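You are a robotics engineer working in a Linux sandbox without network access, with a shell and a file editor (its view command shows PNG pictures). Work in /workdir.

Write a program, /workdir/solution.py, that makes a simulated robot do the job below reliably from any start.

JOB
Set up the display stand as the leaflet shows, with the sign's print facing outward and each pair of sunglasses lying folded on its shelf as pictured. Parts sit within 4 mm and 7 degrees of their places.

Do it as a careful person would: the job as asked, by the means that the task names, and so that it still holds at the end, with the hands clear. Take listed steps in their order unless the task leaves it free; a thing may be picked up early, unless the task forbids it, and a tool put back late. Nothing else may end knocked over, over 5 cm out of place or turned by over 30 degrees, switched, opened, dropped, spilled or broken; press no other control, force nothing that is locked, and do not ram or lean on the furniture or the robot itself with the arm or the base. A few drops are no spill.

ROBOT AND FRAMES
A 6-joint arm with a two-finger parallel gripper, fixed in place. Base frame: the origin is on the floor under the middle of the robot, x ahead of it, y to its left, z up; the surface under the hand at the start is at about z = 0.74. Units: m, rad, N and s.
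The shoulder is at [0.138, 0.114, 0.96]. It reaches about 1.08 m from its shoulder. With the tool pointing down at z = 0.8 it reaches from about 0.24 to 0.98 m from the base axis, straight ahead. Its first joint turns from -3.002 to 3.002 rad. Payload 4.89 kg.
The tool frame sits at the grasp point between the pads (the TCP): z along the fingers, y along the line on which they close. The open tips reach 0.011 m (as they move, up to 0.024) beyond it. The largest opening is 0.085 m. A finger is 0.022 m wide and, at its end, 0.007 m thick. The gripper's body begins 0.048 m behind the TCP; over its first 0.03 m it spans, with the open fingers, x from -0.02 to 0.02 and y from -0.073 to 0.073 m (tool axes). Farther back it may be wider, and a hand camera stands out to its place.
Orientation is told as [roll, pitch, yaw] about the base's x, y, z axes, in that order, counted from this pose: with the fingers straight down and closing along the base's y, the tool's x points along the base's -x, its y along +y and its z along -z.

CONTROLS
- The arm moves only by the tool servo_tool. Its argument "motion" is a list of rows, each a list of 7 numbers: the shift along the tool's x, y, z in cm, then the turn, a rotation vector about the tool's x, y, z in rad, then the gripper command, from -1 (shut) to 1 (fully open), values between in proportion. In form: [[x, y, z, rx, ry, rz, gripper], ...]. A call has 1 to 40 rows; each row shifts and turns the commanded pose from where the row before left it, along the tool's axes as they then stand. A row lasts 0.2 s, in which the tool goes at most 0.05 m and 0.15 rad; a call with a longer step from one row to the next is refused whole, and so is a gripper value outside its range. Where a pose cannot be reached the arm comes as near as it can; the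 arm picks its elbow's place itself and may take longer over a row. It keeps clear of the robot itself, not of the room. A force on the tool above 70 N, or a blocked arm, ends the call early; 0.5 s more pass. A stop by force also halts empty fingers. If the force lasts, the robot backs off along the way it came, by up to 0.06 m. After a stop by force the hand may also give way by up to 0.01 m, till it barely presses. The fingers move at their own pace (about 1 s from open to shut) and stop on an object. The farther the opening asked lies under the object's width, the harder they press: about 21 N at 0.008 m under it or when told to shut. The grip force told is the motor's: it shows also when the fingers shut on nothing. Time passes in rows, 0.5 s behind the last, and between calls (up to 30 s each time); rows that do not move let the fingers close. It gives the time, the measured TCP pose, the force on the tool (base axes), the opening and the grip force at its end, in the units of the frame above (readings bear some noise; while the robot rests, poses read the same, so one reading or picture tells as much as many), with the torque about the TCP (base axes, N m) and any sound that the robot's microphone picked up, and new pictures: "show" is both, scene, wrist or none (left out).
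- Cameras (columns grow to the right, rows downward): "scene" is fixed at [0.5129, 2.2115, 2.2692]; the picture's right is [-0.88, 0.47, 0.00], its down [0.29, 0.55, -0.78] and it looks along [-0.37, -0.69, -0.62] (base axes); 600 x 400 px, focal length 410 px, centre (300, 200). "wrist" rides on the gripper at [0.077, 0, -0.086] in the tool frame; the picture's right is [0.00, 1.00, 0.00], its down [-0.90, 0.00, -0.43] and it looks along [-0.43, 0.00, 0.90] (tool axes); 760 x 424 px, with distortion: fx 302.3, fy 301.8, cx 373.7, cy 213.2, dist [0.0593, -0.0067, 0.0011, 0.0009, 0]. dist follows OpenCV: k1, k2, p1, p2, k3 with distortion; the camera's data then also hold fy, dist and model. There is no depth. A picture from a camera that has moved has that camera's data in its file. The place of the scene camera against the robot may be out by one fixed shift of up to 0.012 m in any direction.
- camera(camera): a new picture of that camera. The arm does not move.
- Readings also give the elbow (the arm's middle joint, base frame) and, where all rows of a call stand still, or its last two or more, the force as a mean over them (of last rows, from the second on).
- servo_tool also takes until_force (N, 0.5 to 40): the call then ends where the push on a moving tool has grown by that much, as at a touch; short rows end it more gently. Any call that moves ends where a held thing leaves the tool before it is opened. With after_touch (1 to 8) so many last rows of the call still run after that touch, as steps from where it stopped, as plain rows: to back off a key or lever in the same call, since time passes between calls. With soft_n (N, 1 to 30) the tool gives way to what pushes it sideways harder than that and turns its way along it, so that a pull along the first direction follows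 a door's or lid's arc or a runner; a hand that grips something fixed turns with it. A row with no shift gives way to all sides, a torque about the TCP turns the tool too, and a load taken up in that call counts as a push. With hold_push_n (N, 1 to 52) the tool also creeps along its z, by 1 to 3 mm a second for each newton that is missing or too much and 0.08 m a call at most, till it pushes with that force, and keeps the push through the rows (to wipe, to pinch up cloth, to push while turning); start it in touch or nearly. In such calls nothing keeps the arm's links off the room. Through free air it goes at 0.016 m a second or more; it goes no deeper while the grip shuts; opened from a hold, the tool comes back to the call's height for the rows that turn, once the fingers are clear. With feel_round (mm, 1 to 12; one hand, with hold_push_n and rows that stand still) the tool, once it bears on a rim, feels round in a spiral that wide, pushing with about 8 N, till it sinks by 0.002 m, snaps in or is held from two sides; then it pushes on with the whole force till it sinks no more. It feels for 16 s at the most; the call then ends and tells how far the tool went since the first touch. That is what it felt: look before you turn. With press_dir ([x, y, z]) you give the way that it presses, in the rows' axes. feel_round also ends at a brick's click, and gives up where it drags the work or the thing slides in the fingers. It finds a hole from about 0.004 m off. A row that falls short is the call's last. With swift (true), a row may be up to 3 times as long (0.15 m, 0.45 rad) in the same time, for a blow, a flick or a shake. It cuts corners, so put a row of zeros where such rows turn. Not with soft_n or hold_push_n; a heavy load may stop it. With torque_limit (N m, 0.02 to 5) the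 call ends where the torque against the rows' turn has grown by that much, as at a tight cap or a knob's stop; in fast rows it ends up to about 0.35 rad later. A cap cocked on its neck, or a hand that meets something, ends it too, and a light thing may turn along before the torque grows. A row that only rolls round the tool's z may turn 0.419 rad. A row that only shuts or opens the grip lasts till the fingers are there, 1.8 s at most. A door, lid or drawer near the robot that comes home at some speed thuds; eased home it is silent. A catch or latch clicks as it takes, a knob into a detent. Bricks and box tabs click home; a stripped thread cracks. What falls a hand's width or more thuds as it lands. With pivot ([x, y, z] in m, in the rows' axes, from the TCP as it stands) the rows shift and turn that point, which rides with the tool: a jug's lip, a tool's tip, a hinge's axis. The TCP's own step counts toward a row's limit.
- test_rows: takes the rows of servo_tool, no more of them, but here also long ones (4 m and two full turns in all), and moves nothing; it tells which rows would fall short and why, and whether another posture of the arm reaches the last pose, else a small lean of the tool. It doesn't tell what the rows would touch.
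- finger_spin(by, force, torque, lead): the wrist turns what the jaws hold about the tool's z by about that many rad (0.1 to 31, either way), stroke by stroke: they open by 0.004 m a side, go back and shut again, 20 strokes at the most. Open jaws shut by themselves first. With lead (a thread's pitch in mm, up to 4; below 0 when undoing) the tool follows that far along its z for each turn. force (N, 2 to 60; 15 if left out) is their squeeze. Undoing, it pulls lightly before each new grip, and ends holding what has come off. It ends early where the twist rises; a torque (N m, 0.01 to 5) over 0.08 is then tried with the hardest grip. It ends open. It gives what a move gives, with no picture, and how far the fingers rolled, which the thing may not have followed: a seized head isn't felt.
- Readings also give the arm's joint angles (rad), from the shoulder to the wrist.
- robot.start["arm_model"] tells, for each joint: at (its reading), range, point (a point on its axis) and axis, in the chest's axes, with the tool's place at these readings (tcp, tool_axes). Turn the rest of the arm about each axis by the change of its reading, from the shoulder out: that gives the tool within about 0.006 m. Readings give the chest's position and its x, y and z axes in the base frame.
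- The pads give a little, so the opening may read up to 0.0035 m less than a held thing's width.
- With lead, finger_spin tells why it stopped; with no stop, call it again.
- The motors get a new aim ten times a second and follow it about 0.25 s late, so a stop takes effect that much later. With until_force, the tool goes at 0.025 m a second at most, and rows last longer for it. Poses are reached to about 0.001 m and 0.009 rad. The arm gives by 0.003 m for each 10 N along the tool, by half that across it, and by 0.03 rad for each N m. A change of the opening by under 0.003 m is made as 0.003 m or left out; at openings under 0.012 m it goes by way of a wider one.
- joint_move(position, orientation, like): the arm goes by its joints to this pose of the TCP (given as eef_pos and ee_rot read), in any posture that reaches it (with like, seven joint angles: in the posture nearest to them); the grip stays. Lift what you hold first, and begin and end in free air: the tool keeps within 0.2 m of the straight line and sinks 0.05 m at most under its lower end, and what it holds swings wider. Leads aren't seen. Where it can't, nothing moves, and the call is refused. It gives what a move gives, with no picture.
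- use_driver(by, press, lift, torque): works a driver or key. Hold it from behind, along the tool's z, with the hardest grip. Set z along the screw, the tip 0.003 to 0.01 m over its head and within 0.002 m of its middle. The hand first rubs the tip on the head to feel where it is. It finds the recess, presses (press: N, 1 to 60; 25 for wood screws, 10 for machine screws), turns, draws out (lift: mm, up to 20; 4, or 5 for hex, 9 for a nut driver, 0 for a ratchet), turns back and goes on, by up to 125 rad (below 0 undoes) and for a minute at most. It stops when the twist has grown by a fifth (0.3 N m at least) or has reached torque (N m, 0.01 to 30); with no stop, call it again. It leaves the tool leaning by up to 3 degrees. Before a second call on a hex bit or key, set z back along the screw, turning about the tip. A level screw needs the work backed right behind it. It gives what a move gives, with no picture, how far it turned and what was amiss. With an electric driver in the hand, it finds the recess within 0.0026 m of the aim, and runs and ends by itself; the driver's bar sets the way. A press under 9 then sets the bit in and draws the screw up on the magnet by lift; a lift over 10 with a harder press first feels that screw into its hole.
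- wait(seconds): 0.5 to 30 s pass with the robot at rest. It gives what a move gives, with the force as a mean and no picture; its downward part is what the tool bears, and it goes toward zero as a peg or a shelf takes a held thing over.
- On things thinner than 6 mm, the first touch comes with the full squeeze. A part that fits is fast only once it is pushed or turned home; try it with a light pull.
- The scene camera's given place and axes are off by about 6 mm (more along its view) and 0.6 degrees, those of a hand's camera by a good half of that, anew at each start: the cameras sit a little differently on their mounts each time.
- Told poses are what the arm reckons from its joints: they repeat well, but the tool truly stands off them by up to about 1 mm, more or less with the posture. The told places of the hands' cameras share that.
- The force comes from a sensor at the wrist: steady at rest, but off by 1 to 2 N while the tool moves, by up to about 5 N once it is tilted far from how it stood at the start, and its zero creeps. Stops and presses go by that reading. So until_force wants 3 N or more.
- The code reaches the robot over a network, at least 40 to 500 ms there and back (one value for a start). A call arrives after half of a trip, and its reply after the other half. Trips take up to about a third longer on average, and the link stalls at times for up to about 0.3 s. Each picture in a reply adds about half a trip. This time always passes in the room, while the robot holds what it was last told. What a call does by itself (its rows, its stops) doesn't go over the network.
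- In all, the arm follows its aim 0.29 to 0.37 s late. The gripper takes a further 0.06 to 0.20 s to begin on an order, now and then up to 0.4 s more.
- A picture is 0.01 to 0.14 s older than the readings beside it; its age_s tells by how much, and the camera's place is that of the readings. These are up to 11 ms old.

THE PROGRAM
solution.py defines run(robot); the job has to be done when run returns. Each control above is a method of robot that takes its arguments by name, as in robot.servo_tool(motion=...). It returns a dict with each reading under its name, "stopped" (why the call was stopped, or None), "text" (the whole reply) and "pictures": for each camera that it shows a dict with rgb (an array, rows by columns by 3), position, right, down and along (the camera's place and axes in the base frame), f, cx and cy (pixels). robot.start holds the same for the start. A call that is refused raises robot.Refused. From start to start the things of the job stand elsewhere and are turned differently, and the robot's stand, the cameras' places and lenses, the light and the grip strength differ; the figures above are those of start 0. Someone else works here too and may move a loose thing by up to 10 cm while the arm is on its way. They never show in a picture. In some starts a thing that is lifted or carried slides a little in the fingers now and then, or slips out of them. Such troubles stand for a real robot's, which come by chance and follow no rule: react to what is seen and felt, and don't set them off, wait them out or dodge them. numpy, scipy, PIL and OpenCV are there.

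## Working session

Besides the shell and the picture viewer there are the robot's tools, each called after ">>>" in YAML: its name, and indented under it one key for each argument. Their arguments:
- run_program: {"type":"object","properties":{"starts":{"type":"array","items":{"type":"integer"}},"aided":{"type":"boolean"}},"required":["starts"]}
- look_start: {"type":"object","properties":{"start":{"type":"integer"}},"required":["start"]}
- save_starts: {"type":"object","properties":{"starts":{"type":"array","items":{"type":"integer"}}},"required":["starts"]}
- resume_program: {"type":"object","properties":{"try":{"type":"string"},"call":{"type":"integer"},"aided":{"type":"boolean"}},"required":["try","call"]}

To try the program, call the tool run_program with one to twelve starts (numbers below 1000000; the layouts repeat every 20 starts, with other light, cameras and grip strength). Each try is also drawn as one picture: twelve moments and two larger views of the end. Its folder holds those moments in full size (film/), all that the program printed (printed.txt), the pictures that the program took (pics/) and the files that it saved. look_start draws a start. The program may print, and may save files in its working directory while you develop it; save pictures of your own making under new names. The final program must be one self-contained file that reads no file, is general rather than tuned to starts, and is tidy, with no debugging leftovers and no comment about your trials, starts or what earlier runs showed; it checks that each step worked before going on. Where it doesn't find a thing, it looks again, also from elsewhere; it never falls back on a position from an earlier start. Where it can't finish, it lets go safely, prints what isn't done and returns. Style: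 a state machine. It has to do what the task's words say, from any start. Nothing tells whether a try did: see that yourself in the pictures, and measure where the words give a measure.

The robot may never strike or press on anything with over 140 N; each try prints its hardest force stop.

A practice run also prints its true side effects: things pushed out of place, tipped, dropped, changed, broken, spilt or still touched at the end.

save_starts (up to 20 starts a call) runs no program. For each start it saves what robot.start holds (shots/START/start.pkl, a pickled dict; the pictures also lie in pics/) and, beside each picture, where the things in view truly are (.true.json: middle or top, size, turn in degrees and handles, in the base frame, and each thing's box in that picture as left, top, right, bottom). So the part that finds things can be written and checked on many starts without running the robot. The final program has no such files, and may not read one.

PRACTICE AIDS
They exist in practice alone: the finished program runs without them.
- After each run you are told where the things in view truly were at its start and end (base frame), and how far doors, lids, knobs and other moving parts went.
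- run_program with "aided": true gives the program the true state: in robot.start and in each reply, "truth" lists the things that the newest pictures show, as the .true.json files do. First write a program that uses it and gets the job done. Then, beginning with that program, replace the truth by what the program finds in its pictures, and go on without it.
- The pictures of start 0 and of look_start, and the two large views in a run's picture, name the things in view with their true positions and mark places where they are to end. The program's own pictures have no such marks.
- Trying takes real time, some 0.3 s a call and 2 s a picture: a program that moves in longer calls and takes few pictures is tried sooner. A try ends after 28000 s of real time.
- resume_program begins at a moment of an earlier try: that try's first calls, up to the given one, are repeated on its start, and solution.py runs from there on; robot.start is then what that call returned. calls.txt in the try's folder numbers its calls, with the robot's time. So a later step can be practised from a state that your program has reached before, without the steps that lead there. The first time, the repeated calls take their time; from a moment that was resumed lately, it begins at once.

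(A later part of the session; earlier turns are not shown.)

```bash
cd /workdir && cat src/c_models*
```

```text
# ---------------------------------------------------------------- the parts

TABLE = 0.74
TRAY_FLOOR = 0.745
BASE_TOP = 0.768


def spots(xs, ys, zs):
    """A grid of points, from millimetres."""
    return np.array([[x, y, z] for x in xs for y in ys for z in zs], float) * MM


def loop_edges(corners, step, hollow=False, shade=ANY):
    """The upper edge of a wall that runs anticlockwise through the corners (millimetres)."""
    corners = np.asarray(corners, float) * MM
    points, ways = [], []
    for a, b in zip(corners, np.roll(corners, -1, 0)):
        count = max(1, round(np.linalg.norm(b - a) / step))
        points += [a + (b - a) * (i + 0.5) / count for i in range(count)]
        ways += [unit(b - a)] * count
    return Edges(points, ways, UP, unit(np.cross(ways, UP)) * (-1 if hollow else 1), shade)


def rounded(corners):
    """A closed line with twice the corners, on a smooth curve through the given ones."""
    ahead, beyond, behind = (np.roll(corners, step, 0) for step in (-1, -2, 1))
    return np.stack([corners, (9 * (corners + ahead) - beyond - behind) / 16], 1).reshape(-1, 3)


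def oblong(x, y, z, length, width, radius=0):
    """Corners of a level oblong, which may be rounded."""
    corners = []
    for quarter, (i, j) in enumerate(((1, 1), (-1, 1), (-1, -1), (1, -1))):
        for angle in (np.linspace(0, 1, 4 if radius else 1) + quarter) * np.pi / 2:
            corners.append([x + i * (length / 2 - radius) + radius * np.cos(angle),
                            y + j * (width / 2 - radius) + radius * np.sin(angle), z])
    return corners


def box_edges(box, counts, shade=ANY, bevel=0.0):
    """The outline of a block, with so many points on each edge along x, y and z; its upright ends may be bevelled."""
    parts, size = [], box.high - box.low
    for axis, count in enumerate(counts):
        a, b = (axis + 1) % 3, (axis + 2) % 3
        for i in (-1, 1):
            for j in (-1, 1):
                points = np.tile((box.low + box.high) / 2, (count, 1))
                points[:, axis] += np.linspace(-1, 1, count) * max(size[axis] / 2 - 2 * MM, 0.5 * MM)
                points[:, [a, b]] += (size[[a, b]] - bevel * (axis != 2)) * [i / 2, j / 2]
                parts.append(Edges(points, np.eye(3)[axis], i * np.eye(3)[a], j * np.eye(3)[b], shade, True))
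    return sum(parts[1:], parts[0]).at(box.pose)


def bar(start, end, width, thickness):
    """A flat bar between two points (millimetres)."""
    way, length = unit(end - start), np.linalg.norm(end - start)
    across = unit(np.cross(UP, way))
    pose = frame(start * MM, np.stack([way, across, np.cross(way, across)], 1))
    return block((0, length), (-width / 2, width / 2), (-thickness / 2, thickness / 2)).at(pose)


class Grip:
    """A way to take a part: the tool's pose in the part's frame, and the openings before, on and after it.

    A grip on a fallen part does not lead to the seat: the part is set down on the table, at the roll with which it
    lands. With a pivot it lands on that far edge first, and is then laid over it like a page.
    """

    def __init__(self, tips, rot, openings, cost=0.0, lands=None, pivot=None):
        self.opening, self.width, self.release = np.array(openings) * MM
        self.pose = frame(np.array(tips) * MM - rot[:, 2] * tip_reach(self.width), rot)
        self.cost, self.lands, self.pivot = cost, lands, pivot

    def squared(self, hold):
        """A part's pose in the tool's frame after the pads have centred it and turned it flat against them."""
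        pitch = rotvec(hold[:3, :3] @ self.pose[:3, :3])[1]
        rot = turn(y=pitch) @ self.pose[:3, :3].T
        return frame(carry(hold, self.pose[:3, 3]) * [1, 0, 1] - rot @ self.pose[:3, 3], rot)

    def landing(self, rest, hold):
        """The tool's poses that leave the part in this rest. Over a pivot, the part swivels between the pads."""
        if self.pivot is None:
            return [rest @ inverse(hold)]
        edge = carry(rest, np.array(self.pivot) * MM)
        axis, raised = unit(np.cross(rest[:3, 3] - edge, UP)), edge[2] - TABLE
        pinch, steep, poses = [-8 * MM, 0, tip_reach(self.width) - 3 * MM], 72 * DEG, []
        for angle in np.linspace(steep, raised / abs(self.pivot[0] * MM) + 3 * DEG, 9):
            tool = shifted(swung(rest, edge, axis * angle), -UP * raised) @ inverse(hold)
            swivel = tool[:3, 1] * np.sign(tool[:3, 1] @ axis) * 1.4 * (steep - angle)
            poses.append(swung(tool, carry(tool, pinch), swivel))
        return poses


def from_above(count):
    return [turn(z=2 * np.pi * i / count) @ FINGERS_DOWN for i in range(count)]


def aslant(corner, up, side, tilt=50):
    """Fingertips and axes of a hand that leans to one side, camera uppermost, with its pads' lowest corner there."""
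    sine, cosine = np.sin(tilt * DEG), np.cos(tilt * DEG)
    x, z = np.array([[sine, -cosine], [-cosine, -sine]]) @ [up, side]
    return np.add(corner, 11 * x), np.stack([x, np.cross(z, x), z], 1)


class Fall:
    """A way in which a part may come to lie, rolled about its x. Without grips it has to be tipped over.

    Screens are the boxes with which the part hides its own edges.
    """

    play = (4, 4, 3, 7, 4, 7)

    def __init__(self, roll, marks, edges, grips=(), screens=()):
        self.lean = turn(x=roll * DEG)
        self.marks, self.edges, self.grips, self.screens = marks, edges, grips, screens


class Part:
    """A thing on the table. Its frame lies in its middle, with z up as it stands in the display.

    It rides with its holder, which is the hand, the base, or None while it lies loose. Twins counts the turns about
    z that leave it the same, and depth is how far it sinks into its seat. Marks are the cues to search for, and
    rests the poses in which it is laid out. Play is how far a loose one may lie off the pose found, along,
    across and up, and slack how far a held one may lie off its grip, in the tool's axes (millimetres and degrees).
    Proof is the share of its edges that a close picture has to confirm.
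    """

    twins = 1
    depth = 0
    proof = 0.6
    lean = np.eye(3)
    play = (4, 4, 2, 0, 0, 8)
    slack = (0.6, 0.5, 0.6, 0.5, 0.6, 0.6)
    falls = screens = ()
    support = tray = holder = local = last = None

    @property
    def pose(self):
        return self.local if self.holder is None else self.holder.pose @ self.local

    def put(self, pose, holder=None):
        """Notes where the part is; None if that is not known."""
        self.holder, self.local = holder, pose if holder is None else inverse(holder.pose) @ pose
        self.last = self.last if pose is None else pose

    def solids(self):
        return [] if self.local is None else [box.at(self.pose) for box in self.boxes]

    def heights(self, pose):
        """The heights of its lowest and highest corners in this pose."""
        corners = np.concatenate([carry(pose, box.corners()) for box in self.boxes])
        return corners[:, 2].min(), corners[:, 2].max()

    def alike(self, pose):
        """The poses in which the part looks as it does in this one."""
        return [pose @ frame(rot=turn(z=2 * np.pi * i / self.twins)) for i in range(self.twins)]

    def way(self, pose):
        """The marks, edges, play and grips for this pose: the part's own while it is upright, else a fall's."""
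        return max([self, *self.falls], key=lambda way: pose[2, :3] @ way.lean[2])

    def lying(self, floor, span, step, lean=np.eye(3)):
        """Its poses on a floor, at some lean and turned about the vertical in steps (degrees)."""
        height = floor - self.heights(frame(rot=lean))[0]
        return [frame(UP * height, turn(z=angle * DEG) @ lean) for angle in np.arange(0, span, step)]

    def corrected(self, pose, views):
        """The pose, with what the outline alone leaves open."""
        return pose


class Base(Part):
    name = "base"
    HOLES = {"short": (-56, -50), "medium": (56, 4), "tall": (-56, 58)}
    SLOT = (66, -62)
    TOP = 14

    def __init__(self):
        self.boxes = [block((-110, 110), (-90, 90), (-14, 14))]
        self.edges = loop_edges(oblong(0, 0, self.TOP, 219.5, 179.5, 12), 12 * MM)
        self.edges += loop_edges(oblong(*self.SLOT, self.TOP, 71.5, 6.2), 6 * MM, True, BRIGHTER)
        for hole in self.HOLES.values():
            self.edges += loop_edges(oblong(*hole, self.TOP, 13, 13), 4 * MM, True, BRIGHTER)
        around = np.concatenate([spots((-122, 122), range(-75, 76, 30), [-6]),
                                 spots(range(-90, 91, 30), (-102, 102), [-6])])
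        holes = np.concatenate([spots([x], [y], [self.TOP]) for x, y in self.HOLES.values()]
                               + [spots((40, 66, 92), [self.SLOT[1]], [self.TOP])])
        self.marks = [("walnut", spots((-100, -70, -30, 10, 40, 70, 100), (-80, -30, 25, 80), [self.TOP])),
                      ("not walnut", around), ("dark", holes)]
        self.rests = self.lying(TABLE, 360, 4)


class Leaflet(Part):
    """The leaflet is a tent card; its frame lies in the middle of the front's lower edge."""

    name = "leaflet"

    def __init__(self):
        lean = frame(rot=turn(x=-26.8 * DEG))
        self.boxes = [block((-212, 212), (-2, 30), (0, 297)).at(lean), block((-212, 212), (110, 200), (0, 240))]
        margin = np.concatenate([spots(range(-200, 201, 40), [0], [8]), spots((-202, 202), [0], range(30, 151, 30))])
        self.marks = [("white", carry(lean, margin)), ("not white", spots(range(-200, 201, 40), [-12], [0])),
                      ("not white", carry(lean, spots((-224, 224), [0], range(0, 121, 30))))]
        self.rests = [frame(UP * TABLE, turn(z=angle * DEG)) for angle in range(0, 360, 3)]


class Tray(Part):
    """Its frame lies on the table under its middle; fittings are the blocks that stand in it."""

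    def __init__(self, fittings):
        self.edges = box_edges(block((-125, 125), (-135, 135), (0, 11)), (25, 27, 0), YELLOWER)
        rims = [block((121 * side, 125 * side), (-135, 135), (0, 11)) for side in (1, -1)]
        rims += [block((-125, 125), (131 * side, 135 * side), (0, 11)) for side in (1, -1)]
        self.boxes = [block((-125, 125), (-135, 135), (0, 5))] + rims + fittings


class PostTray(Tray):
    name = "post tray"
    HOLDERS = {"short": (-95, -83), "medium": (-95, 0), "tall": (-95, 83)}

    def __init__(self):
        holders = [block((x - 12, x + 12), (y - 12, y + 12), (5, 23)) for x, y in self.HOLDERS.values()]
        rails = [block((x - 3, x + 3), (y - 15, y + 15), (5, 20)) for x in (-25, 85) for y in (-83, 0, 83)]
        super().__init__(holders + rails)


class SampleTray(Tray):
    name = "sample tray"
    HOLDER = (95, 0)

    def __init__(self):
        super().__init__([block((87, 103), (-40, 40), (5, 19))])


class Post(Part):
    twins = 4
    depth = 20 * MM
    proof = 0.45

    def __init__(self, base, tray, size, length):
        self.name, self.support, self.tray, self.top = size + " post", base, tray, length / 2
        top = self.top
        self.place = frame(np.array([*base.HOLES[size], base.TOP + top]) * MM - UP * self.depth)
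        self.home = frame(np.array([*tray.HOLDERS[size], 5 + top]) * MM)
        self.boxes = [block((-6, 6), (-6, 6), (-top, top))]
        self.edges = box_edges(self.boxes[0], (6, 6, 8 + length // 20), YELLOWER, 0.7 * MM)
        self.marks = [("yellow", spots([0], [0], np.linspace(24 - top, top - 3, 6))),
                      ("yellow", spots([0], [0], (top - 11, top - 3))),
                      ("not yellow", spots([0], [0], (top + 18, top + 26))),
                      ("not yellow", spots((-14, 14), (-14, 14), (top - 4, 24 - top)))]
        self.rests = self.lying(TRAY_FLOOR, 90, 30)
        openings = 44, 12, 34
        self.grips = [Grip((0, 0, max(top - 33, 27 - top)), rot, openings) for rot in from_above(4)]
        marks = [("yellow", spots([0], [3], np.linspace(3 - top, top - 3, 8))),
                 ("yellow", spots([0], [3], (4 - top, top - 4))),
                 ("not yellow", spots([0], [0], (-top - 10, top + 10))),
                 ("not yellow", spots((-16, 16), [0], (5 - top, 0, top - 5)))]
        grips = [Grip(*aslant((0, y, z * end), (0, 1, 0), UP * end, tilt), (opening, 12, 34), cost + more, roll)
                 for end, upright in ((1, 0), (-1, 180))
                 for y, opening, more in ((-4, 34, 0), (-4, 22, 0.5), (-1, 34, 1), (-1, 22, 1.5))
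                 for z, tilt, cost, roll in ((0, 50, 0, upright), (top / 2, 50, 1, upright),
                                             (0, 0, 5, 90), (top - 4, 0, 6, 90))]
        self.falls = [Fall(90, marks, box_edges(self.boxes[0], (4, 4, 8 + length // 10), YELLOWER), grips)]

    def seat(self):
        return self.support.pose @ self.place

    def corrected(self, pose, views):
        """The pose, turned as its holder is while it stands in the tray."""
        if self.tray.pose is None or gap(pose, self.tray.pose @ self.home)[0] > 3 * MM:
            return pose
        return frame(pose[:3, 3], self.tray.pose[:3, :3])


class Sign(Part):
    """The print is on the upper half of the face towards -y."""

    name = "sign"
    depth = 20 * MM
    slack = (0.8, 0.5, 0.6, 0.5, 1, 1.5)

    def __init__(self, base, tray):
        self.support, self.tray = base, tray
        self.place = frame(np.array([*base.SLOT, base.TOP + 31]) * MM - UP * self.depth)
        self.home = frame(np.array([*tray.HOLDER, 36]) * MM, turn(z=np.pi / 2))
        self.boxes = [block((-35, 35), (-2.5, 2.5), (-31, 31))]
        self.edges = box_edges(self.boxes[0], (14, 2, 14), DARKER)
        face = spots((-28, -14, 0, 14, 28), [0], (-10, 2, 14, 26))
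        self.marks = [("black", face), ("black", face), ("not black", spots((-47, 47), [0], (-10, 10, 28))),
                      ("not black", spots((-25, 0, 25), (-30, 30), (-10, 28)))]
        self.rests = self.lying(TRAY_FLOOR, 180, 7.5)
        openings = 85, 70, 82
        self.grips = [Grip((0, 0, 1), turn(z=side * np.pi / 2) @ FINGERS_DOWN, openings, cost)
                      for side, cost in ((1, 0), (-1, 1))]
        around = np.concatenate([spots((-42, 42), [0], (-24, 0, 24)), spots((-28, 0, 28), [0], (-38, 38))])
        marks = [("black", spots((-30, -15, 0, 15, 30), [0], (-26, -13, 0, 13, 26))), ("not black", around)]
        self.falls = [Fall(180, [(cue, -points) for cue, points in self.marks], self.edges,
                           [Grip(*aslant((0, -9, 9), -UP, (0, -1, 0)), openings, 0, -90)])]
        for side in (-1, 1):
            up, roll = np.array([0, side, 0]), 90 * side
            grips = [Grip(*aslant(-2 * up + UP * z * end, up, UP * end), (78, 70, 82), cost + abs(z) / 15, lands)
                     for end, cost, lands in ((1, 0, 0), (-1, 3 * (side < 0), 180)) for z in (0, 15)]
            grips += [Grip(*aslant(-2 * up + along * offset, up, along, 0), (width + 8, width, width + 12), 5, roll)
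                      for along, width in ((UP, 70), (-UP, 70), (np.eye(3)[0], 62), (-np.eye(3)[0], 62))
                      for offset in (-10, 11, 32)]
            self.falls.append(Fall(roll, marks, box_edges(self.boxes[0], (14, 2, 14)), grips))

    def seat(self):
        return self.support.pose @ self.place

    def corrected(self, pose, views):
        """The pose, or that half turn of it which has the print where the views show fine bright lines."""
        poses = [pose @ frame(rot=np.diag(signs)) for signs in ((1, 1, 1), (-1, -1, 1), (-1, 1, -1), (1, -1, -1))]
        votes = [0.05 * way[2, 2] + 0.02 * (way is poses[0]) for way in poses]
        for number, way in enumerate(poses):
            lines = [carry(way, spots(range(-26, 27, 2), [-2.5], rows)) for rows in ((19, 17, 15), (-4, -6, -8))]
            for view in views:
                seen = view.sees(lines[0], view.load) & view.sees(lines[1], view.load)
                if unit(view.eye - way[:3, 3]) @ way[:3, 1] < -0.2 and seen.mean() > 0.3:
                    ink, blank = (view.sample(view.cue("print"), view.project(line[seen])[None]).mean()
                                  for line in lines)
                    votes[number] += np.clip(ink - blank - 0.2, -0.2, 0.4)
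        return poses[int(np.argmax(votes))]


class Shelf(Part):
    twins = 2
    depth = 14 * MM
    play = (4, 4, 3, 5, 3, 8)

    def __init__(self, post):
        self.name, self.support = "shelf for the " + post.name, post
        self.boxes = [block((-79, 79), (-24, 24), (4, 11)), block((-9, 9), (-9, 9), (-11, 4))]
        self.edges = outline = box_edges(self.boxes[0], (18, 9, 1), BRIGHTER)
        for end in (1, -1):
            rim_foot = spots([77 * end], np.linspace(-19, 19, 12), [7.8])
            self.edges += Edges(rim_foot, (0, 1, 0), (-end, 0, -0.6), -UP, DARKER)
        self.mouth = loop_edges(oblong(0, 0, 11, 12.6, 12.6), 3 * MM, True, BRIGHTER).at(frame(rot=turn(x=np.pi)))
        self.marks = [("white", spots((-70, -45, -15, 15, 45, 70), (-16, 0, 16), [11])),
                      ("not white", spots((-88, 88), (-16, 0, 16), [11])),
                      ("not white", spots(range(-70, 71, 28), (-33, 33), [11]))]
        self.rests = self.lying(TRAY_FLOOR, 180, 4)
        self.grips = [Grip((x, 0, z), rot, (opening, 48, 62), abs(x) / 30 + cost)
                      for rot in from_above(2) for x in (0, -20, 20, -40, 40)
                      for z, opening, cost in ((-3, 66, 0), (-3, 57, 0.3), (2, 56, 0.8), (5.5, 56, 1.1))]
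        grips = [Grip(*aslant((x * end, 0, 10), -UP, (end, 0, 0), tilt), (opening, 48, 66), cost, roll, pivot)
                 for end in (1, -1) for opening in (62, 56)
                 for x, tilt, cost, roll, pivot in ((58, 50, 0, 0, (-79 * end, 0, 4)), (45, 0, 5, 180, None),
                                                    (-23, 0, 5, 180, None))]
        self.falls = [Fall(45, self.marks, outline), Fall(-45, self.marks, outline),
                      Fall(180, self.marks, outline + self.mouth, grips)]

    def seat(self):
        post = self.support
        return frame(carry(post.pose, UP * (post.top - 4) * MM), post.support.pose[:3, :3])

    def corrected(self, pose, views):
        """The pose, or the plate turned over in its place, by whether the socket's mouth shows on top."""
        down, up = sorted((pose, pose @ frame(UP * 15 * MM, turn(x=np.pi))), key=lambda way: way[2, 2])
        hits = [trace.hits() for trace in (Trace(view, self.mouth, down, (), 5) for view in views) if trace.count]
        if sum(map(len, hits)) < 12:
            return pose
        return down if np.concatenate(hits).mean() > 0.4 else up


class Glasses(Part):
    """Folded, lenses up, the brow towards +y. A model is the outline of one lens, the height of the middle over the
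    floor with lenses up and with lenses down, and the bend and the width of an arm."""

    SLIM = ([[63.0, 1.0, 0.4], [63.4, 9.1, 2.8], [57.9, 16.0, 5.8], [45.8, 18.2, 7.4], [36.0, 18.3, 8.6],
             [26.7, 17.1, 8.4], [16.8, 14.4, 8.0], [10.3, 8.5, 6.2], [10.7, 1.0, 3.9], [13.8, -5.5, 2.0],
             [17.9, -11.9, -0.1], [25.4, -17.1, -2.2], [36.0, -18.1, -3.0], [46.9, -17.5, -3.8],
             [58.0, -14.6, -4.2], [62.3, -6.8, -2.2]], 18, 4.6, (31, 9.5), 5.5)
    BOLD = ([[59.5, 1.0, 2.3], [60.2, 8.2, 4.2], [56.3, 14.5, 6.9], [45.1, 16.3, 9.3], [36.0, 16.5, 10.6],
             [27.3, 15.9, 10.8], [17.8, 13.9, 10.7], [9.9, 8.6, 8.9], [9.2, 1.0, 6.6], [12.4, -5.9, 4.2],
             [16.4, -13.0, 2.0], [24.3, -18.7, -0.2], [36.0, -18.9, -0.3], [47.6, -18.5, -2.2],
             [55.8, -13.2, -1.6], [58.2, -5.6, 0.5]], 20, 6.5, (35, 6.5), 8)
    SHADES = {"yellow": (0.55, 0.35, -0.75, 0), "teal": (-0.8, 0.45, 0.45, 0), "pink": (0.85, -0.5, -0.05, 0)}
    FORWARD = 4.4
    RAKE = 19
    play = (4, 4, 3, 4, 3, 8)
    slack = (1.5, 1.5, 1.5, 3, 3, 2)

    def __init__(self, shelf, colour, model):
        lens, self.below, front, bend, width = model
        self.name, self.support, shade = colour + " sunglasses", shelf, self.SHADES[colour]
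        self.boxes = [block((-72, 72), (-20, 20), (-self.below, -5.5)),
                      block((-72, 72), (-21, 21), (-3, front)).at(frame(rot=turn(x=self.RAKE * DEG)))]
        lens = rounded(np.array(lens))
        left, right = (loop_edges(outline, 10 * MM, True, shade) for outline in (lens, (lens * [-1, 1, 1])[::-1]))
        self.edges = lenses = left + right
        rim = (lenses.points - lenses.others * 1.5 * MM)[::4]
        self.marks = [(colour, np.concatenate([rim, spots((-68, 68), [13], [0]), spots([0], [7], [8])])),
                      ("dark", (lenses.points + lenses.others * 7 * MM)[::4]),
                      ("not " + colour, spots((-36, 36), [0], [4]))]
        self.rests = self.lying(TRAY_FLOOR, 360, 5)
        self.grips = [Grip((x, 0, z - self.below), rot, (60, 41, 56), float(x * rot[0, 0] < 0) + cost)
                      for x in (-36, 36) for rot in from_above(2) for z, cost in ((7, 0), (15, 4))]

        backs = Edges(lenses.points - UP * 3 * MM, lenses.ways, -UP, lenses.others, shade)
        arms = []
        for side, height in ((1, 1), (-1, 6)):
            corners = np.array([[69, 15, 9 + height / 3], [-bend[0], bend[1], height], [-66, -11, 2]])
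            corners = corners * [side, 1, 1] - UP * self.below
            arms += [bar(start, end, width, 3) for start, end in zip(corners, corners[1:])]
        edges = sum((box_edges(arm, (round(arm.high[0] / 0.008), 0, 0), shade) for arm in arms), lenses + backs)
        along = np.concatenate([carry(arm.pose, np.linspace(0, arm.high * [1, 0, 0], 4)) for arm in arms])
        around = np.concatenate([spots((-84, 84), [0], [-5]), spots((-45, 0, 45), (-30, 30), (-26, 16))])
        marks = [(colour, along), (colour, rim), ("not " + colour, around)]
        prone = 180 - self.RAKE
        up = turn(x=prone * DEG)[2]
        grips = [Grip(*aslant(up * (1 - front) + (x * end, 0, 0), up, (end, 0, 0), tilt), (opening, 43, 60), *rest)
                 for end in (1, -1) for opening, more in ((58, 0), (50, 1))
                 for x, tilt, *rest in ((45, 50, more, 0, (-72 * end, 0, -12)), (47, 0, 5 + more, prone),
                                        (-25, 0, 5 + more, prone))]
        self.falls = [Fall(65, marks, edges), Fall(-97, marks, edges),
                      Fall(prone, marks, backs, grips, [arm.grown(1.5 * MM) for arm in arms])]

    def seat(self):
        level = frame(self.support.pose[:3, 3], self.support.seat()[:3, :3])
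        return level @ frame(np.array([0, -self.FORWARD, 8 + self.below]) * MM)
```

```bash
cd /workdir && cat src/d_arm*; sed -n 1,330p src/e_job*
```

```text
# ---------------------------------------------------------------- the arm

SHOULDER = np.array([0.06, 0.0, 0.96])
PAN_LIMIT = -1.84
WRIST_RANGE = 2.95
FULL_STRETCH = 0.8


def wrist(pose):
    """The first joint's angle at a tool pose, and the middles of the wrist's joints, from the forearm on."""
    last = carry(pose, -UP * 0.242)
    pan = heading(last - SHOULDER) - np.arcsin(min(1.0, 0.134 / np.hypot(*(last - SHOULDER)[:2])))
    side = np.array([-np.sin(pan), np.cos(pan), 0])
    middle = last - 0.1 * unit(np.cross(pose[:3, 2], side))
    return pan, np.array([middle - 0.134 * side, middle, last])


def posture(pose):
    """The first and the last joint's angle at a tool pose, and how far upper arm and forearm stretch for it."""
    pan, (first, middle, last) = wrist(pose)
    link = last - middle
    return pan, np.arctan2(pose[:3, 1] @ link, -pose[:3, 0] @ link), np.linalg.norm(first - SHOULDER)


def tool_angles(pose):
    """Roll, pitch and yaw of a tool pose, the yaw counted on the side that the wrist can reach."""
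    angles = Rotation.from_matrix(pose[:3, :3] @ FINGERS_DOWN).as_euler("xyz")
    pan, twist, _ = posture(pose)
    angles[2] = pan - twist + wrap(angles[2] - pan + twist)
    return angles


def between(start, end, shares):
    """Tool poses at these shares of the straight way from one pose to another."""
    first, last = tool_angles(start), tool_angles(end)
    return [frame(start[:3, 3] + (end - start)[:3, 3] * share,
                  Rotation.from_euler("xyz", first + (last - first) * share).as_matrix() @ FINGERS_DOWN)
            for share in shares]


def viewpoint(target, distance, yaw, tilt):
    """The tool pose from which the camera looks at a point, tilted so far from straight down."""
    rot = turn(z=yaw) @ turn(y=25.4 * DEG - tilt) @ FINGERS_DOWN
    return frame(target - rot @ carry(CAMERA_MOUNT, UP * distance), rot)


class Arm:
    """Moves the tool. Rows add up on the commanded pose, which the rounded readings only scatter about."""

    def __init__(self, robot):
        self.robot, self.reading = robot, robot.start
        self.camera = Camera()
        self.command = 1.0
        self.aim, self.samples = self.pose, 1
        self.keep_within([], [np.zeros(2)], 2.0)

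    @property
    def pose(self):
        return tool_pose(self.reading)

    @property
    def opening(self):
        return min(self.reading["grip_width"], MAX_OPENING)

    @property
    def weight(self):
        return -self.reading["ft_force"][2]

    def keep_within(self, places, middles, radius):
        """Takes it that walls may stand anywhere outside these places and the circles round these middles."""
        angles = np.arange(0, 360, 15) * DEG
        circle = radius * np.stack([np.cos(angles), np.sin(angles)], 1)
        self.walls = ConvexHull(np.concatenate([*places, *(middle + circle for middle in middles)])).equations

    def confined(self, pose):
        """The pose, drawn away from the robot's body, from the walls and from full stretch as far as needed."""
        for _ in range(6):
            pan, _, stretch = posture(pose)
            points = np.concatenate([wrist(pose)[1], carry(pose, [[0, 0, 0], [0.04, 0, -0.1]])])
            depths = (points[:, :2] @ self.walls[:, :2].T + self.walls[:, 2]).max(0) + 0.1
            if pan > PAN_LIMIT and stretch < FULL_STRETCH and depths.max() < 0:
                break
            pose = shifted(pose, -max(0.0, depths.max()) * np.array([*self.walls[depths.argmax(), :2], 0]))
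            pose = shifted(pose, -max(0.0, stretch - FULL_STRETCH) * unit(pose[:3, 3] * [1, 1, 0]))
            pose = swung(pose, SHOULDER, UP * max(0.0, PAN_LIMIT - pan))
        return pose

    def send(self, rows, **options):
        """Runs rows of shifts (m) and turns; tells whether they ran to their end."""
        for first in range(0, len(rows), 40):
            some = np.array(rows[first:first + 40], float)
            motion = [[*(row[:3] * 100).tolist(), *row[3:].tolist(), self.command] for row in some]
            self.reading = self.robot.servo_tool(motion=motion, **options)
            for row in some:
                self.aim = self.aim @ frame(row[:3], turn(*row[3:]))
            done = not self.reading["stopped"] and "out of reach" not in self.reading["text"]
            distance, angle = gap(self.aim, self.pose)
            if not done or distance > 3 * MM or angle > 1.2 * DEG:
                self.aim, self.samples = self.pose, 1
            elif some.any():
                self.samples = min(self.samples + 1, 4)
                off = inverse(self.aim) @ self.pose
                self.aim = self.aim @ frame(off[:3, 3] / self.samples, turn(*rotvec(off[:3, :3]) / self.samples))
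            if not done:
                return False
        return True

    def move(self, *poses, speed=0.2, **options):
        """Goes through the poses in straight lines, easing in and out of each."""
        rows, here = [], self.aim
        for pose in poses:
            eighths = between(here, pose, np.linspace(0, 1, 9))
            distance, angle = 8 * np.max([gap(a, b) for a, b in zip(eighths, eighths[1:])], 0)
            steps = max(distance / (0.2 * speed), angle / 0.14)
            pace = np.ones(max(1, int(np.ceil(steps))))
            if steps > 1 and speed > 0.05:
                pace = np.concatenate([[0.3, 0.7], pace[1:], [0.7, 0.3]])
            for ahead in map(self.confined, between(here, pose, np.cumsum(pace) / pace.sum())):
                count = int(np.max(np.divide(gap(here, ahead), (0.046, 0.145)))) + 1
                for there in between(here, ahead, np.arange(1, count + 1) / count):
                    step = inverse(here) @ there
                    rows.append([*step[:3, 3], *rotvec(step[:3, :3])])
                    here = there
        return self.send(rows, **options)

    def rise(self, height, speed=0.1, **options):
        return self.move(shifted(self.aim, UP * height), speed=speed, **options)

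    def set_opening(self, width):
        command = float(np.clip(2 * width / MAX_OPENING - 1, -1, 1))
        if command != self.command:
            self.command = command
            self.send([np.zeros(6)])

    def look(self, load):
        self.send([np.zeros(6)], show="wrist")
        return View(self.camera, self.reading, load)
# ---------------------------------------------------------------- the job

class Hand:
    """The room that the hand takes at some opening, as points in the tool's frame."""

    def __init__(self, opening):
        self.fingers = np.concatenate([box.skin(5 * MM) for box in finger_boxes(opening)])
        self.body = np.concatenate([box.skin(12 * MM) for box in BODY_BOXES])


def clearance(points, solids):
    """How far the points keep from the solids and the table."""
    near = [box for box in solids if box.distance(points[::1 + len(points) // 300]).min() < 0.08]
    return min([points[:, 2].min() - TABLE] + [box.distance(points).min() for box in near])


class Job:
    """The state machine: each state is a method that gives the next one."""

    def __init__(self, robot):
        self.arm = Arm(robot)
        self.base, self.leaflet = Base(), Leaflet()
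        self.trays = [PostTray(), SampleTray()]
        self.posts = [Post(self.base, self.trays[0], size, length)
                      for size, length in (("short", 50), ("medium", 85), ("tall", 120))]
        self.sign = Sign(self.base, self.trays[1])
        self.shelves = [Shelf(post) for post in self.posts]
        self.glasses = [Glasses(shelf, colour, model) for shelf, colour, model in zip(
            self.shelves, ("yellow", "teal", "pink"), (Glasses.SLIM, Glasses.BOLD, Glasses.SLIM))]
        self.parts = self.posts + [self.sign] + self.shelves + self.glasses
        self.part = self.grip = self.twin = self.hold = self.clearings = None
        self.views, self.snags = [], []
        self.tries, self.hands = {}, {}

    def run(self):
        state = self.find_base
        while state:
            try:
                state = state()
            except self.arm.robot.Refused:
                state = self.give_up if self.may_try("refused", 1) else None

    # ------------------------------------------------------------ book-keeping

    def may_try(self, step, limit):
        """Counts a try of a step for the present part, and tells whether it is within the limit."""
        key = step, self.part
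        self.tries[key] = self.tries.get(key, 0) + 1
        return self.tries[key] <= limit

    def hand(self, opening):
        key = round(opening / MM)
        if key not in self.hands:
            self.hands[key] = Hand(key * MM)
        return self.hands[key]

    def solids(self, *but):
        things = [self.base, self.leaflet] + self.trays + self.parts
        return [box for thing in things if thing not in but for box in thing.solids()]

    def mounted(self):
        return [part for part in self.parts if part.holder is self.base]

    def held(self):
        return next((part for part in self.parts if part.holder is self.arm), None)

    def load(self):
        """The held part's boxes in the tool's frame."""
        part = self.held()
        return [box.at(part.local) for box in part.boxes] if part else []

    def holding(self):
        over = self.arm.opening - self.grip.width
        return -3.5 * MM < over < 2.5 * MM

    def goal(self):
        return self.part.alike(self.part.seat())[self.twin]

    def seated(self, part, slack=1.0):
        """Whether a part lies in its place."""
        if part.pose is None or part.support is not self.base and part.support.holder is not self.base:
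            return False
        gaps = [gap(part.pose, seat) for seat in part.alike(part.seat())]
        return any(distance < 3 * MM * slack and angle < 5 * DEG * slack for distance, angle in gaps)

    # ------------------------------------------------------------ planning and moving

    def bulk(self):
        """Points all over the hand and its load, in the tool's frame."""
        hand = self.hand(self.arm.opening)
        load = [box.grown(5 * MM).skin(6 * MM) for box in self.load()]
        return np.concatenate([hand.fingers[::3], hand.body] + load)

    def travel(self, target, speed=0.2):
        """Goes to a pose, up and over whatever is in the way."""
        start, points, solids = self.arm.aim, self.bulk(), self.solids(self.held())
        height = max(start[2, 3], target[2, 3])
        while True:
            rise, over = (shifted(pose, UP * (height - pose[2, 3])) for pose in (start, target))
            swept = [carry(self.arm.confined(pose), points) for pose in between(rise, over, np.linspace(0, 1, 14))]
            room = min(min(clearance(some, solids), some[:, 2].min() - BASE_TOP) for some in swept)
            if height > 1.15 or room > 0.012:
                break
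            height += 0.01
        corners = [pose for pose in (rise, over) if min(gap(pose, start)[0], gap(pose, target)[0]) > 2 * MM]
        return self.arm.move(*corners, target, speed=speed)

    def cost(self, pose, opening, solids):
        """How awkward it is to come straight down to a tool pose; from 20 on it cannot be done."""
        hand = self.hand(opening)
        fingers = np.concatenate([carry(pose, hand.fingers) + UP * height for height in (0, 0.04)])
        room = min(clearance(fingers, solids), clearance(carry(pose, hand.body), solids) - 5 * MM)
        twist, lean = posture(pose)[1], np.pi - slant(pose)
        beyond = (abs(twist) > WRIST_RANGE - 0.5 * lean or lean > 68 * DEG or self.arm.confined(pose) is not pose
                  or clearance(wrist(pose)[1], solids) < 0.06)
        return np.interp(room / MM, (-30, -8, 0, 5), (40, 20, 3, 0)) + 0.2 * abs(twist) + 50 * beyond

    def plan(self, part, pose):
        """The cost of the best grip on a part in this pose, that grip, and the seat's twin that goes with it."""
        around, beside = self.solids(part) + self.snags, self.solids(part, part.support)
        choices = [(np.inf, None, 0)]
        for grip in part.way(pose).grips:
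            if grip.cost < min(choice[0] for choice in choices):
                pick = self.cost(pose @ grip.pose, grip.opening, around) + grip.cost
                choices += [(pick, grip, 0)] if grip.lands is not None else [
                    (pick + self.cost(seat @ grip.pose, grip.release, beside), grip, twin)
                    for twin, seat in enumerate(part.alike(part.seat()))]
        return min(choices, key=lambda choice: choice[0])

    def plan_landing(self):
        """A rest for the held part on a bare patch of the table, where it is easy to leave and to take again."""
        part, grip, solids = self.part, self.grip, self.solids(self.part)
        places, room = self.clearings
        room = np.min([room] + [box.distance(places) for box in solids], 0)
        far = np.maximum(np.abs(np.linalg.norm(places[:, :2], axis=1) - 0.6) - 0.14, 0)
        far += 0.6 * np.maximum(np.abs(heading(places.T)) - 65 * DEG, 0)
        flaws = 100 * (0.12 - np.minimum(room, 0.12)) + 50 * far + 3 * np.linalg.norm(places - part.pose[:3, 3], axis=1)
        best, choice = np.inf, None
        for _ in range(4):
            place, flaw = places[flaws.argmin()], flaws.min()
            flaws[np.linalg.norm(places - place, axis=1) < 0.08] += 100
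            for rest in part.lying(TABLE, 360, 20, turn(x=(grip.lands or 0) * DEG)):
                rest = shifted(rest, place * [1, 1, 0])
                cost = flaw + max(self.cost(pose, grip.release, solids) for pose in grip.landing(rest, part.local)[::4])
                if cost < best:
                    best, choice = min((best, choice), (cost + self.plan(part, rest)[0], rest), key=lambda c: c[0])
        return choice

    def set_down(self):
        """Leaves the held part on a bare patch of the table."""
        arm, part = self.arm, self.part
        rest = self.plan_landing()
        path = self.grip.landing(rest, part.local)
        note("landing", part, extra=(np.round(rest[:3, 3], 3), self.grip.lands, len(path)))
        self.travel(shifted(path[0], UP * 0.035), speed=0.15)
        if self.holding():
            arm.move(shifted(path[0], -UP * 0.015), speed=0.012, until_force=3.5)
            note("landed", part, extra=(np.round((arm.pose - path[0])[2, 3] / MM, 1), arm.reading["ft_force"]))
        if self.holding() and len(path) > 1:
            offsets = np.linspace(arm.pose[2, 3] - path[0][2, 3], 0, len(path))
            arm.move(*[shifted(pose, UP * up) for pose, up in zip(path, offsets)][1:], speed=0.025, until_force=15)
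            note("laid", part, extra=arm.reading["text"])
        part.put(part.pose if not self.holding() else rest)
        arm.set_opening(self.grip.release)
        arm.rise(0.05, speed=0.05)

    # ------------------------------------------------------------ looking

    def look(self):
        return self.arm.look(self.load())

    def view_from(self, pose):
        """A picture from this pose, or from as near it as the hand has room and reach."""
        points, solids = self.bulk(), self.solids(self.held())
        pose = self.arm.confined(pose)
        while clearance(carry(pose, points), solids) < 8 * MM and pose[2, 3] < 1.15:
            pose = self.arm.confined(shifted(pose, UP * 0.01))
        self.travel(pose)
        return self.look()

    def overlook(self, side, radius):
        """A picture from high over a place on the table."""
        return self.view_from(viewpoint(turn(z=side) @ [radius, 0, TABLE], 0.49, side, 15 * DEG))

    def sweep(self):
        """Pictures of the table on both sides of the base."""
        sides = heading(self.base.pose[:3, 3]) + np.linspace(-40, 40, 7) * DEG
        return [self.overlook(side, radius) for side, radius in zip(sides, (0.68, 0.57) * 4)]

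    def look_round(self, spot, distance=0.32):
        """Pictures of one place from four sides."""
        return [self.view_from(viewpoint(spot, distance, heading(spot) + yaw * DEG, tilt * DEG))
                for yaw, tilt in ((80, 22), (0, 25), (0, 0), (-80, 22))]

    def refit(self, part, views, leeway, pose=None, **options):
        """Fits a part; others may hide its edges, and so may the block that a post or the sign stands in."""
        pose, held = part.pose if pose is None else pose, part.holder is self.arm
        blocks = [box.grown(1.5 * MM) for box in self.solids(part, self.base, self.leaflet, self.held(), *self.trays)]
        if part.tray and not held and slant(pose) < 20 * DEG:
            foot = np.array([*pose[:2, 3], TRAY_FLOOR])
            if part.tray.pose is None or min(box.distance(foot) for box in self.base.solids() + part.tray.solids()) < MM:
                blocks.append(Box([-0.06, -0.06, 0], [0.06, 0.06, BASE_TOP + MM], frame(foot * [1, 1, 0])))
        way = part if held else part.way(pose)
        return fit_pose(way.edges, pose, views, leeway, blocks, way.screens, held=held, **options)

    def refit_loose(self, part, views, pose=None, share=1.0):
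        """Fits a loose part with a share of its play; it is taken to lie flat unless it plainly leans."""
        pose = part.pose if pose is None else pose
        way = part.way(pose)
        play = np.multiply(way.play, share)
        fit = self.refit(part, views, play, pose, axes=pose[:3, :3] @ way.lean.T)
        lean = np.cross(fit.pose[:3, :3] @ way.lean[2], UP)
        if 0.01 * DEG < np.linalg.norm(lean) < 3 * DEG:
            fit = self.refit(part, views, play * (0.5, 0.5, 0.5, 0, 0, 0.5), swung(fit.pose, fit.pose[:3, 3], lean))
        fit.pose = min(part.alike(part.corrected(fit.pose, views)), key=lambda twin: gap(pose, twin)[1])
        return fit

    def refit_held(self, view):
        """Finds how the part lies between the fingers; it is taken to have slid only where the picture says so.

        A post shows too few ends for that, so its slide is left to the touch on the base.
        """
        part, tool = self.part, self.arm.pose
        options = {"axes": tool[:3, :3], "about": carry(tool, UP * 5 * MM)}
        fit = self.refit(part, [view], part.slack, tool @ self.hold, **options)
        note("held", part, fit, tool, old=tool @ self.hold)
        if fit.quality < 0.8 and part not in self.posts:
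            slim = part is self.sign
            starts = [shifted(tool @ frame(rot=turn(y=pitch * DEG)) @ self.hold, -UP * drop * MM)
                      for drop in (0, 10, 20) for pitch in ((0,) if slim else (0, -10, 10, -20, 20))]
            leeway = np.maximum(part.slack, (0, 0, 5, 0, 0, 0) if slim else (3, 0, 5, 0, 6, 0))
            slid = max((self.refit(part, [view], leeway, pose, **options) for pose in starts), key=lambda f: f.quality)
            note("  wide", part, slid, tool, old=tool @ self.hold)
            if slid.quality > max(fit.quality + 0.15, 0.7):
                fit, self.hold = slid, inverse(tool) @ slid.pose
        if fit.quality > 0.5:
            part.put(fit.pose, self.arm)
        return fit.quality > part.proof - 0.1

    def refit_stand(self, views, pose=None, leeway=(3, 3, 0.3, 0, 0, 2)):
        """Fits the base together with what is mounted on it."""
        base, mounted = self.base, self.mounted()
        edges = sum((part.edges.at(part.local) for part in mounted), base.edges)
        own = [box.at(part.local) for part in mounted for box in part.boxes[:1 if part in self.glasses else None]]
        own = [box.grown(-0.7 * MM) for box in own + base.boxes]
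        blocks = [box.grown(2 * MM) for box in self.solids(base, self.leaflet, self.held(), *self.trays, *mounted)]
        fit = fit_pose(edges, base.pose if pose is None else pose, views, leeway, blocks, own)
        note("stand", base, fit)
        if fit.quality > 0.65:
            base.put(fit.pose)
        return fit.quality > 0.65

    def locate_stand(self, views):
        """Fits the stand where it was, or else where these views show it."""
        if self.refit_stand(views):
            return True
        marks = self.base.marks + [(part.marks[0][0], carry(part.local, part.marks[0][1])) for part in self.mounted()]
        places = Chart(views, self.base.pose[:3, 3], 0.2, 4 * MM).search(marks, self.base.rests, 4)
        return any(self.refit_stand(views, pose, (6, 6, 0.5, 0, 0, 4)) for _, pose in places)

    def locate_tray(self, tray, views):
        """Fits a tray where it was, or else round a part that stands in it."""
        fit = Fit(None) if tray.pose is None else self.refit(tray, views, (2, 2, 0.3, 0, 0, 1))
        for part in self.parts:
            doubted = fit.quality < 0.6 and (tray.pose is None or fit.shown > 0.3)
            if doubted and part.tray is tray and part.holder is None and part.pose is not None:
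                place = part.pose[:3, 3] * [1, 1, 0] + UP * (TABLE + part.home[2, 3])
                poses = [frame(place, turn(z=angle * DEG)) @ inverse(part.home) for angle in range(0, 360, 10)]
                fit = max((self.refit(tray, views[:7], (2, 2, 0.3, 0, 0, 3), pose, about=place) for pose in poses),
                          key=lambda fit: fit.quality * min(fit.shown, 0.5))
                note("found", tray, fit)
        if fit.quality >= 0.6 and fit.shown > 0.15:
            tray.put(fit.pose)

    def guesses(self, part):
        """How a loose part may lie, in rounds from likely to odd: as laid out, flat on something, leaning."""
        yield [(part, part.rests, (1.2, 1.2, 0.2, 0, 0, 1))]
        floors = [TABLE + 3 * MM, TRAY_FLOOR + 12 * MM, BASE_TOP]
        floors += [shelf.heights(shelf.pose)[1] for shelf in self.shelves if shelf.holder is self.base]
        ways = [part, *part.falls]
        yield [(way, [rest for floor in floors for rest in part.lying(floor, 360, 6, way.lean)], 1.2) for way in ways]
        leans = [turn(*axis * angle * DEG) for axis in np.eye(3)[:2] for angle in (-40, -25, -12, 12, 25, 40)]
        yield [(way, [rest for lean in leans for floor in floors[:3:2] for rest in
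                      part.lying(floor, 360, 8, lean @ way.lean)], 1.5) for way in ways]

    def locate(self, part, chart):
        """Searches a chart for a loose part, which is likelier near its last place and may lie in any way."""
        alike = [box for other in self.parts if type(other) is type(part) in (Post, Shelf) for box in other.solids()]
        chart.ignore([(box.corners()[:, 2].max(), box) for box in self.solids()] + [(2, box.grown(2 * MM)) for box in alike])

        def merit(fit):
            far = 0 if part.last is None else ramp(gap(fit.pose, part.last)[0], 0.12, 0.4)
            within = np.linalg.norm(fit.pose[:2, 3]) < 1.02
            return chart.rate(part.way(fit.pose).marks, fit.pose) * fit.quality * (1 - 0.25 * far) * within

        best, found = 0.45, None
        if ("insert", part) in self.tries:
            fit = self.refit_loose(part, chart.views, part.seat())
            best, found = (fit.quality, fit) if fit.quality > 0.65 else (best, None)
        for number, guesses in enumerate(self.guesses(part)):
            if best > 0.68 and (number > 1 or ("approach", part) not in self.tries):
                break
            for way, rests, share in guesses:
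                for score, pose in chart.search(way.marks, rests, 4):
                    for angle in ((0, 30, 60) if way in self.posts else (0,)) if score > max(best - 0.1, 0.52) else ():
                        fit = self.refit_loose(part, chart.views, pose @ frame(rot=turn(z=angle * DEG)), share)
                        if merit(fit) > best + 0.015 * number:
                            best, found = merit(fit), fit
        if found:
            part.put(found.pose)
            note("found", part, found, extra="merit %.2f slant %.0f" % (best, slant(found.pose) / DEG))

    def take_stock(self, chart):
        """Finds the loose parts that a chart covers or that are missing, and then the trays."""
        loose = [part for part in self.glasses + self.shelves + [self.sign] + self.posts[::-1]
                 if part.holder is None and (part.last is None or chart.covers(part.last))]
        for part in loose:
            if part.pose is not None:
                fit = self.refit_loose(part, chart.views)
                part.put(fit.pose if fit.quality > 0.65 else part.pose if fit.shown < 0.3 else None)
        for part in loose:
            if part.pose is None:
                self.locate(part, chart)
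        for tray in self.trays:
            if tray.pose is None or chart.covers(tray.pose, 0.1):
                self.locate_tray(tray, chart.views)

    # ------------------------------------------------------------ states: getting to know the table

    def find_base(self):
```

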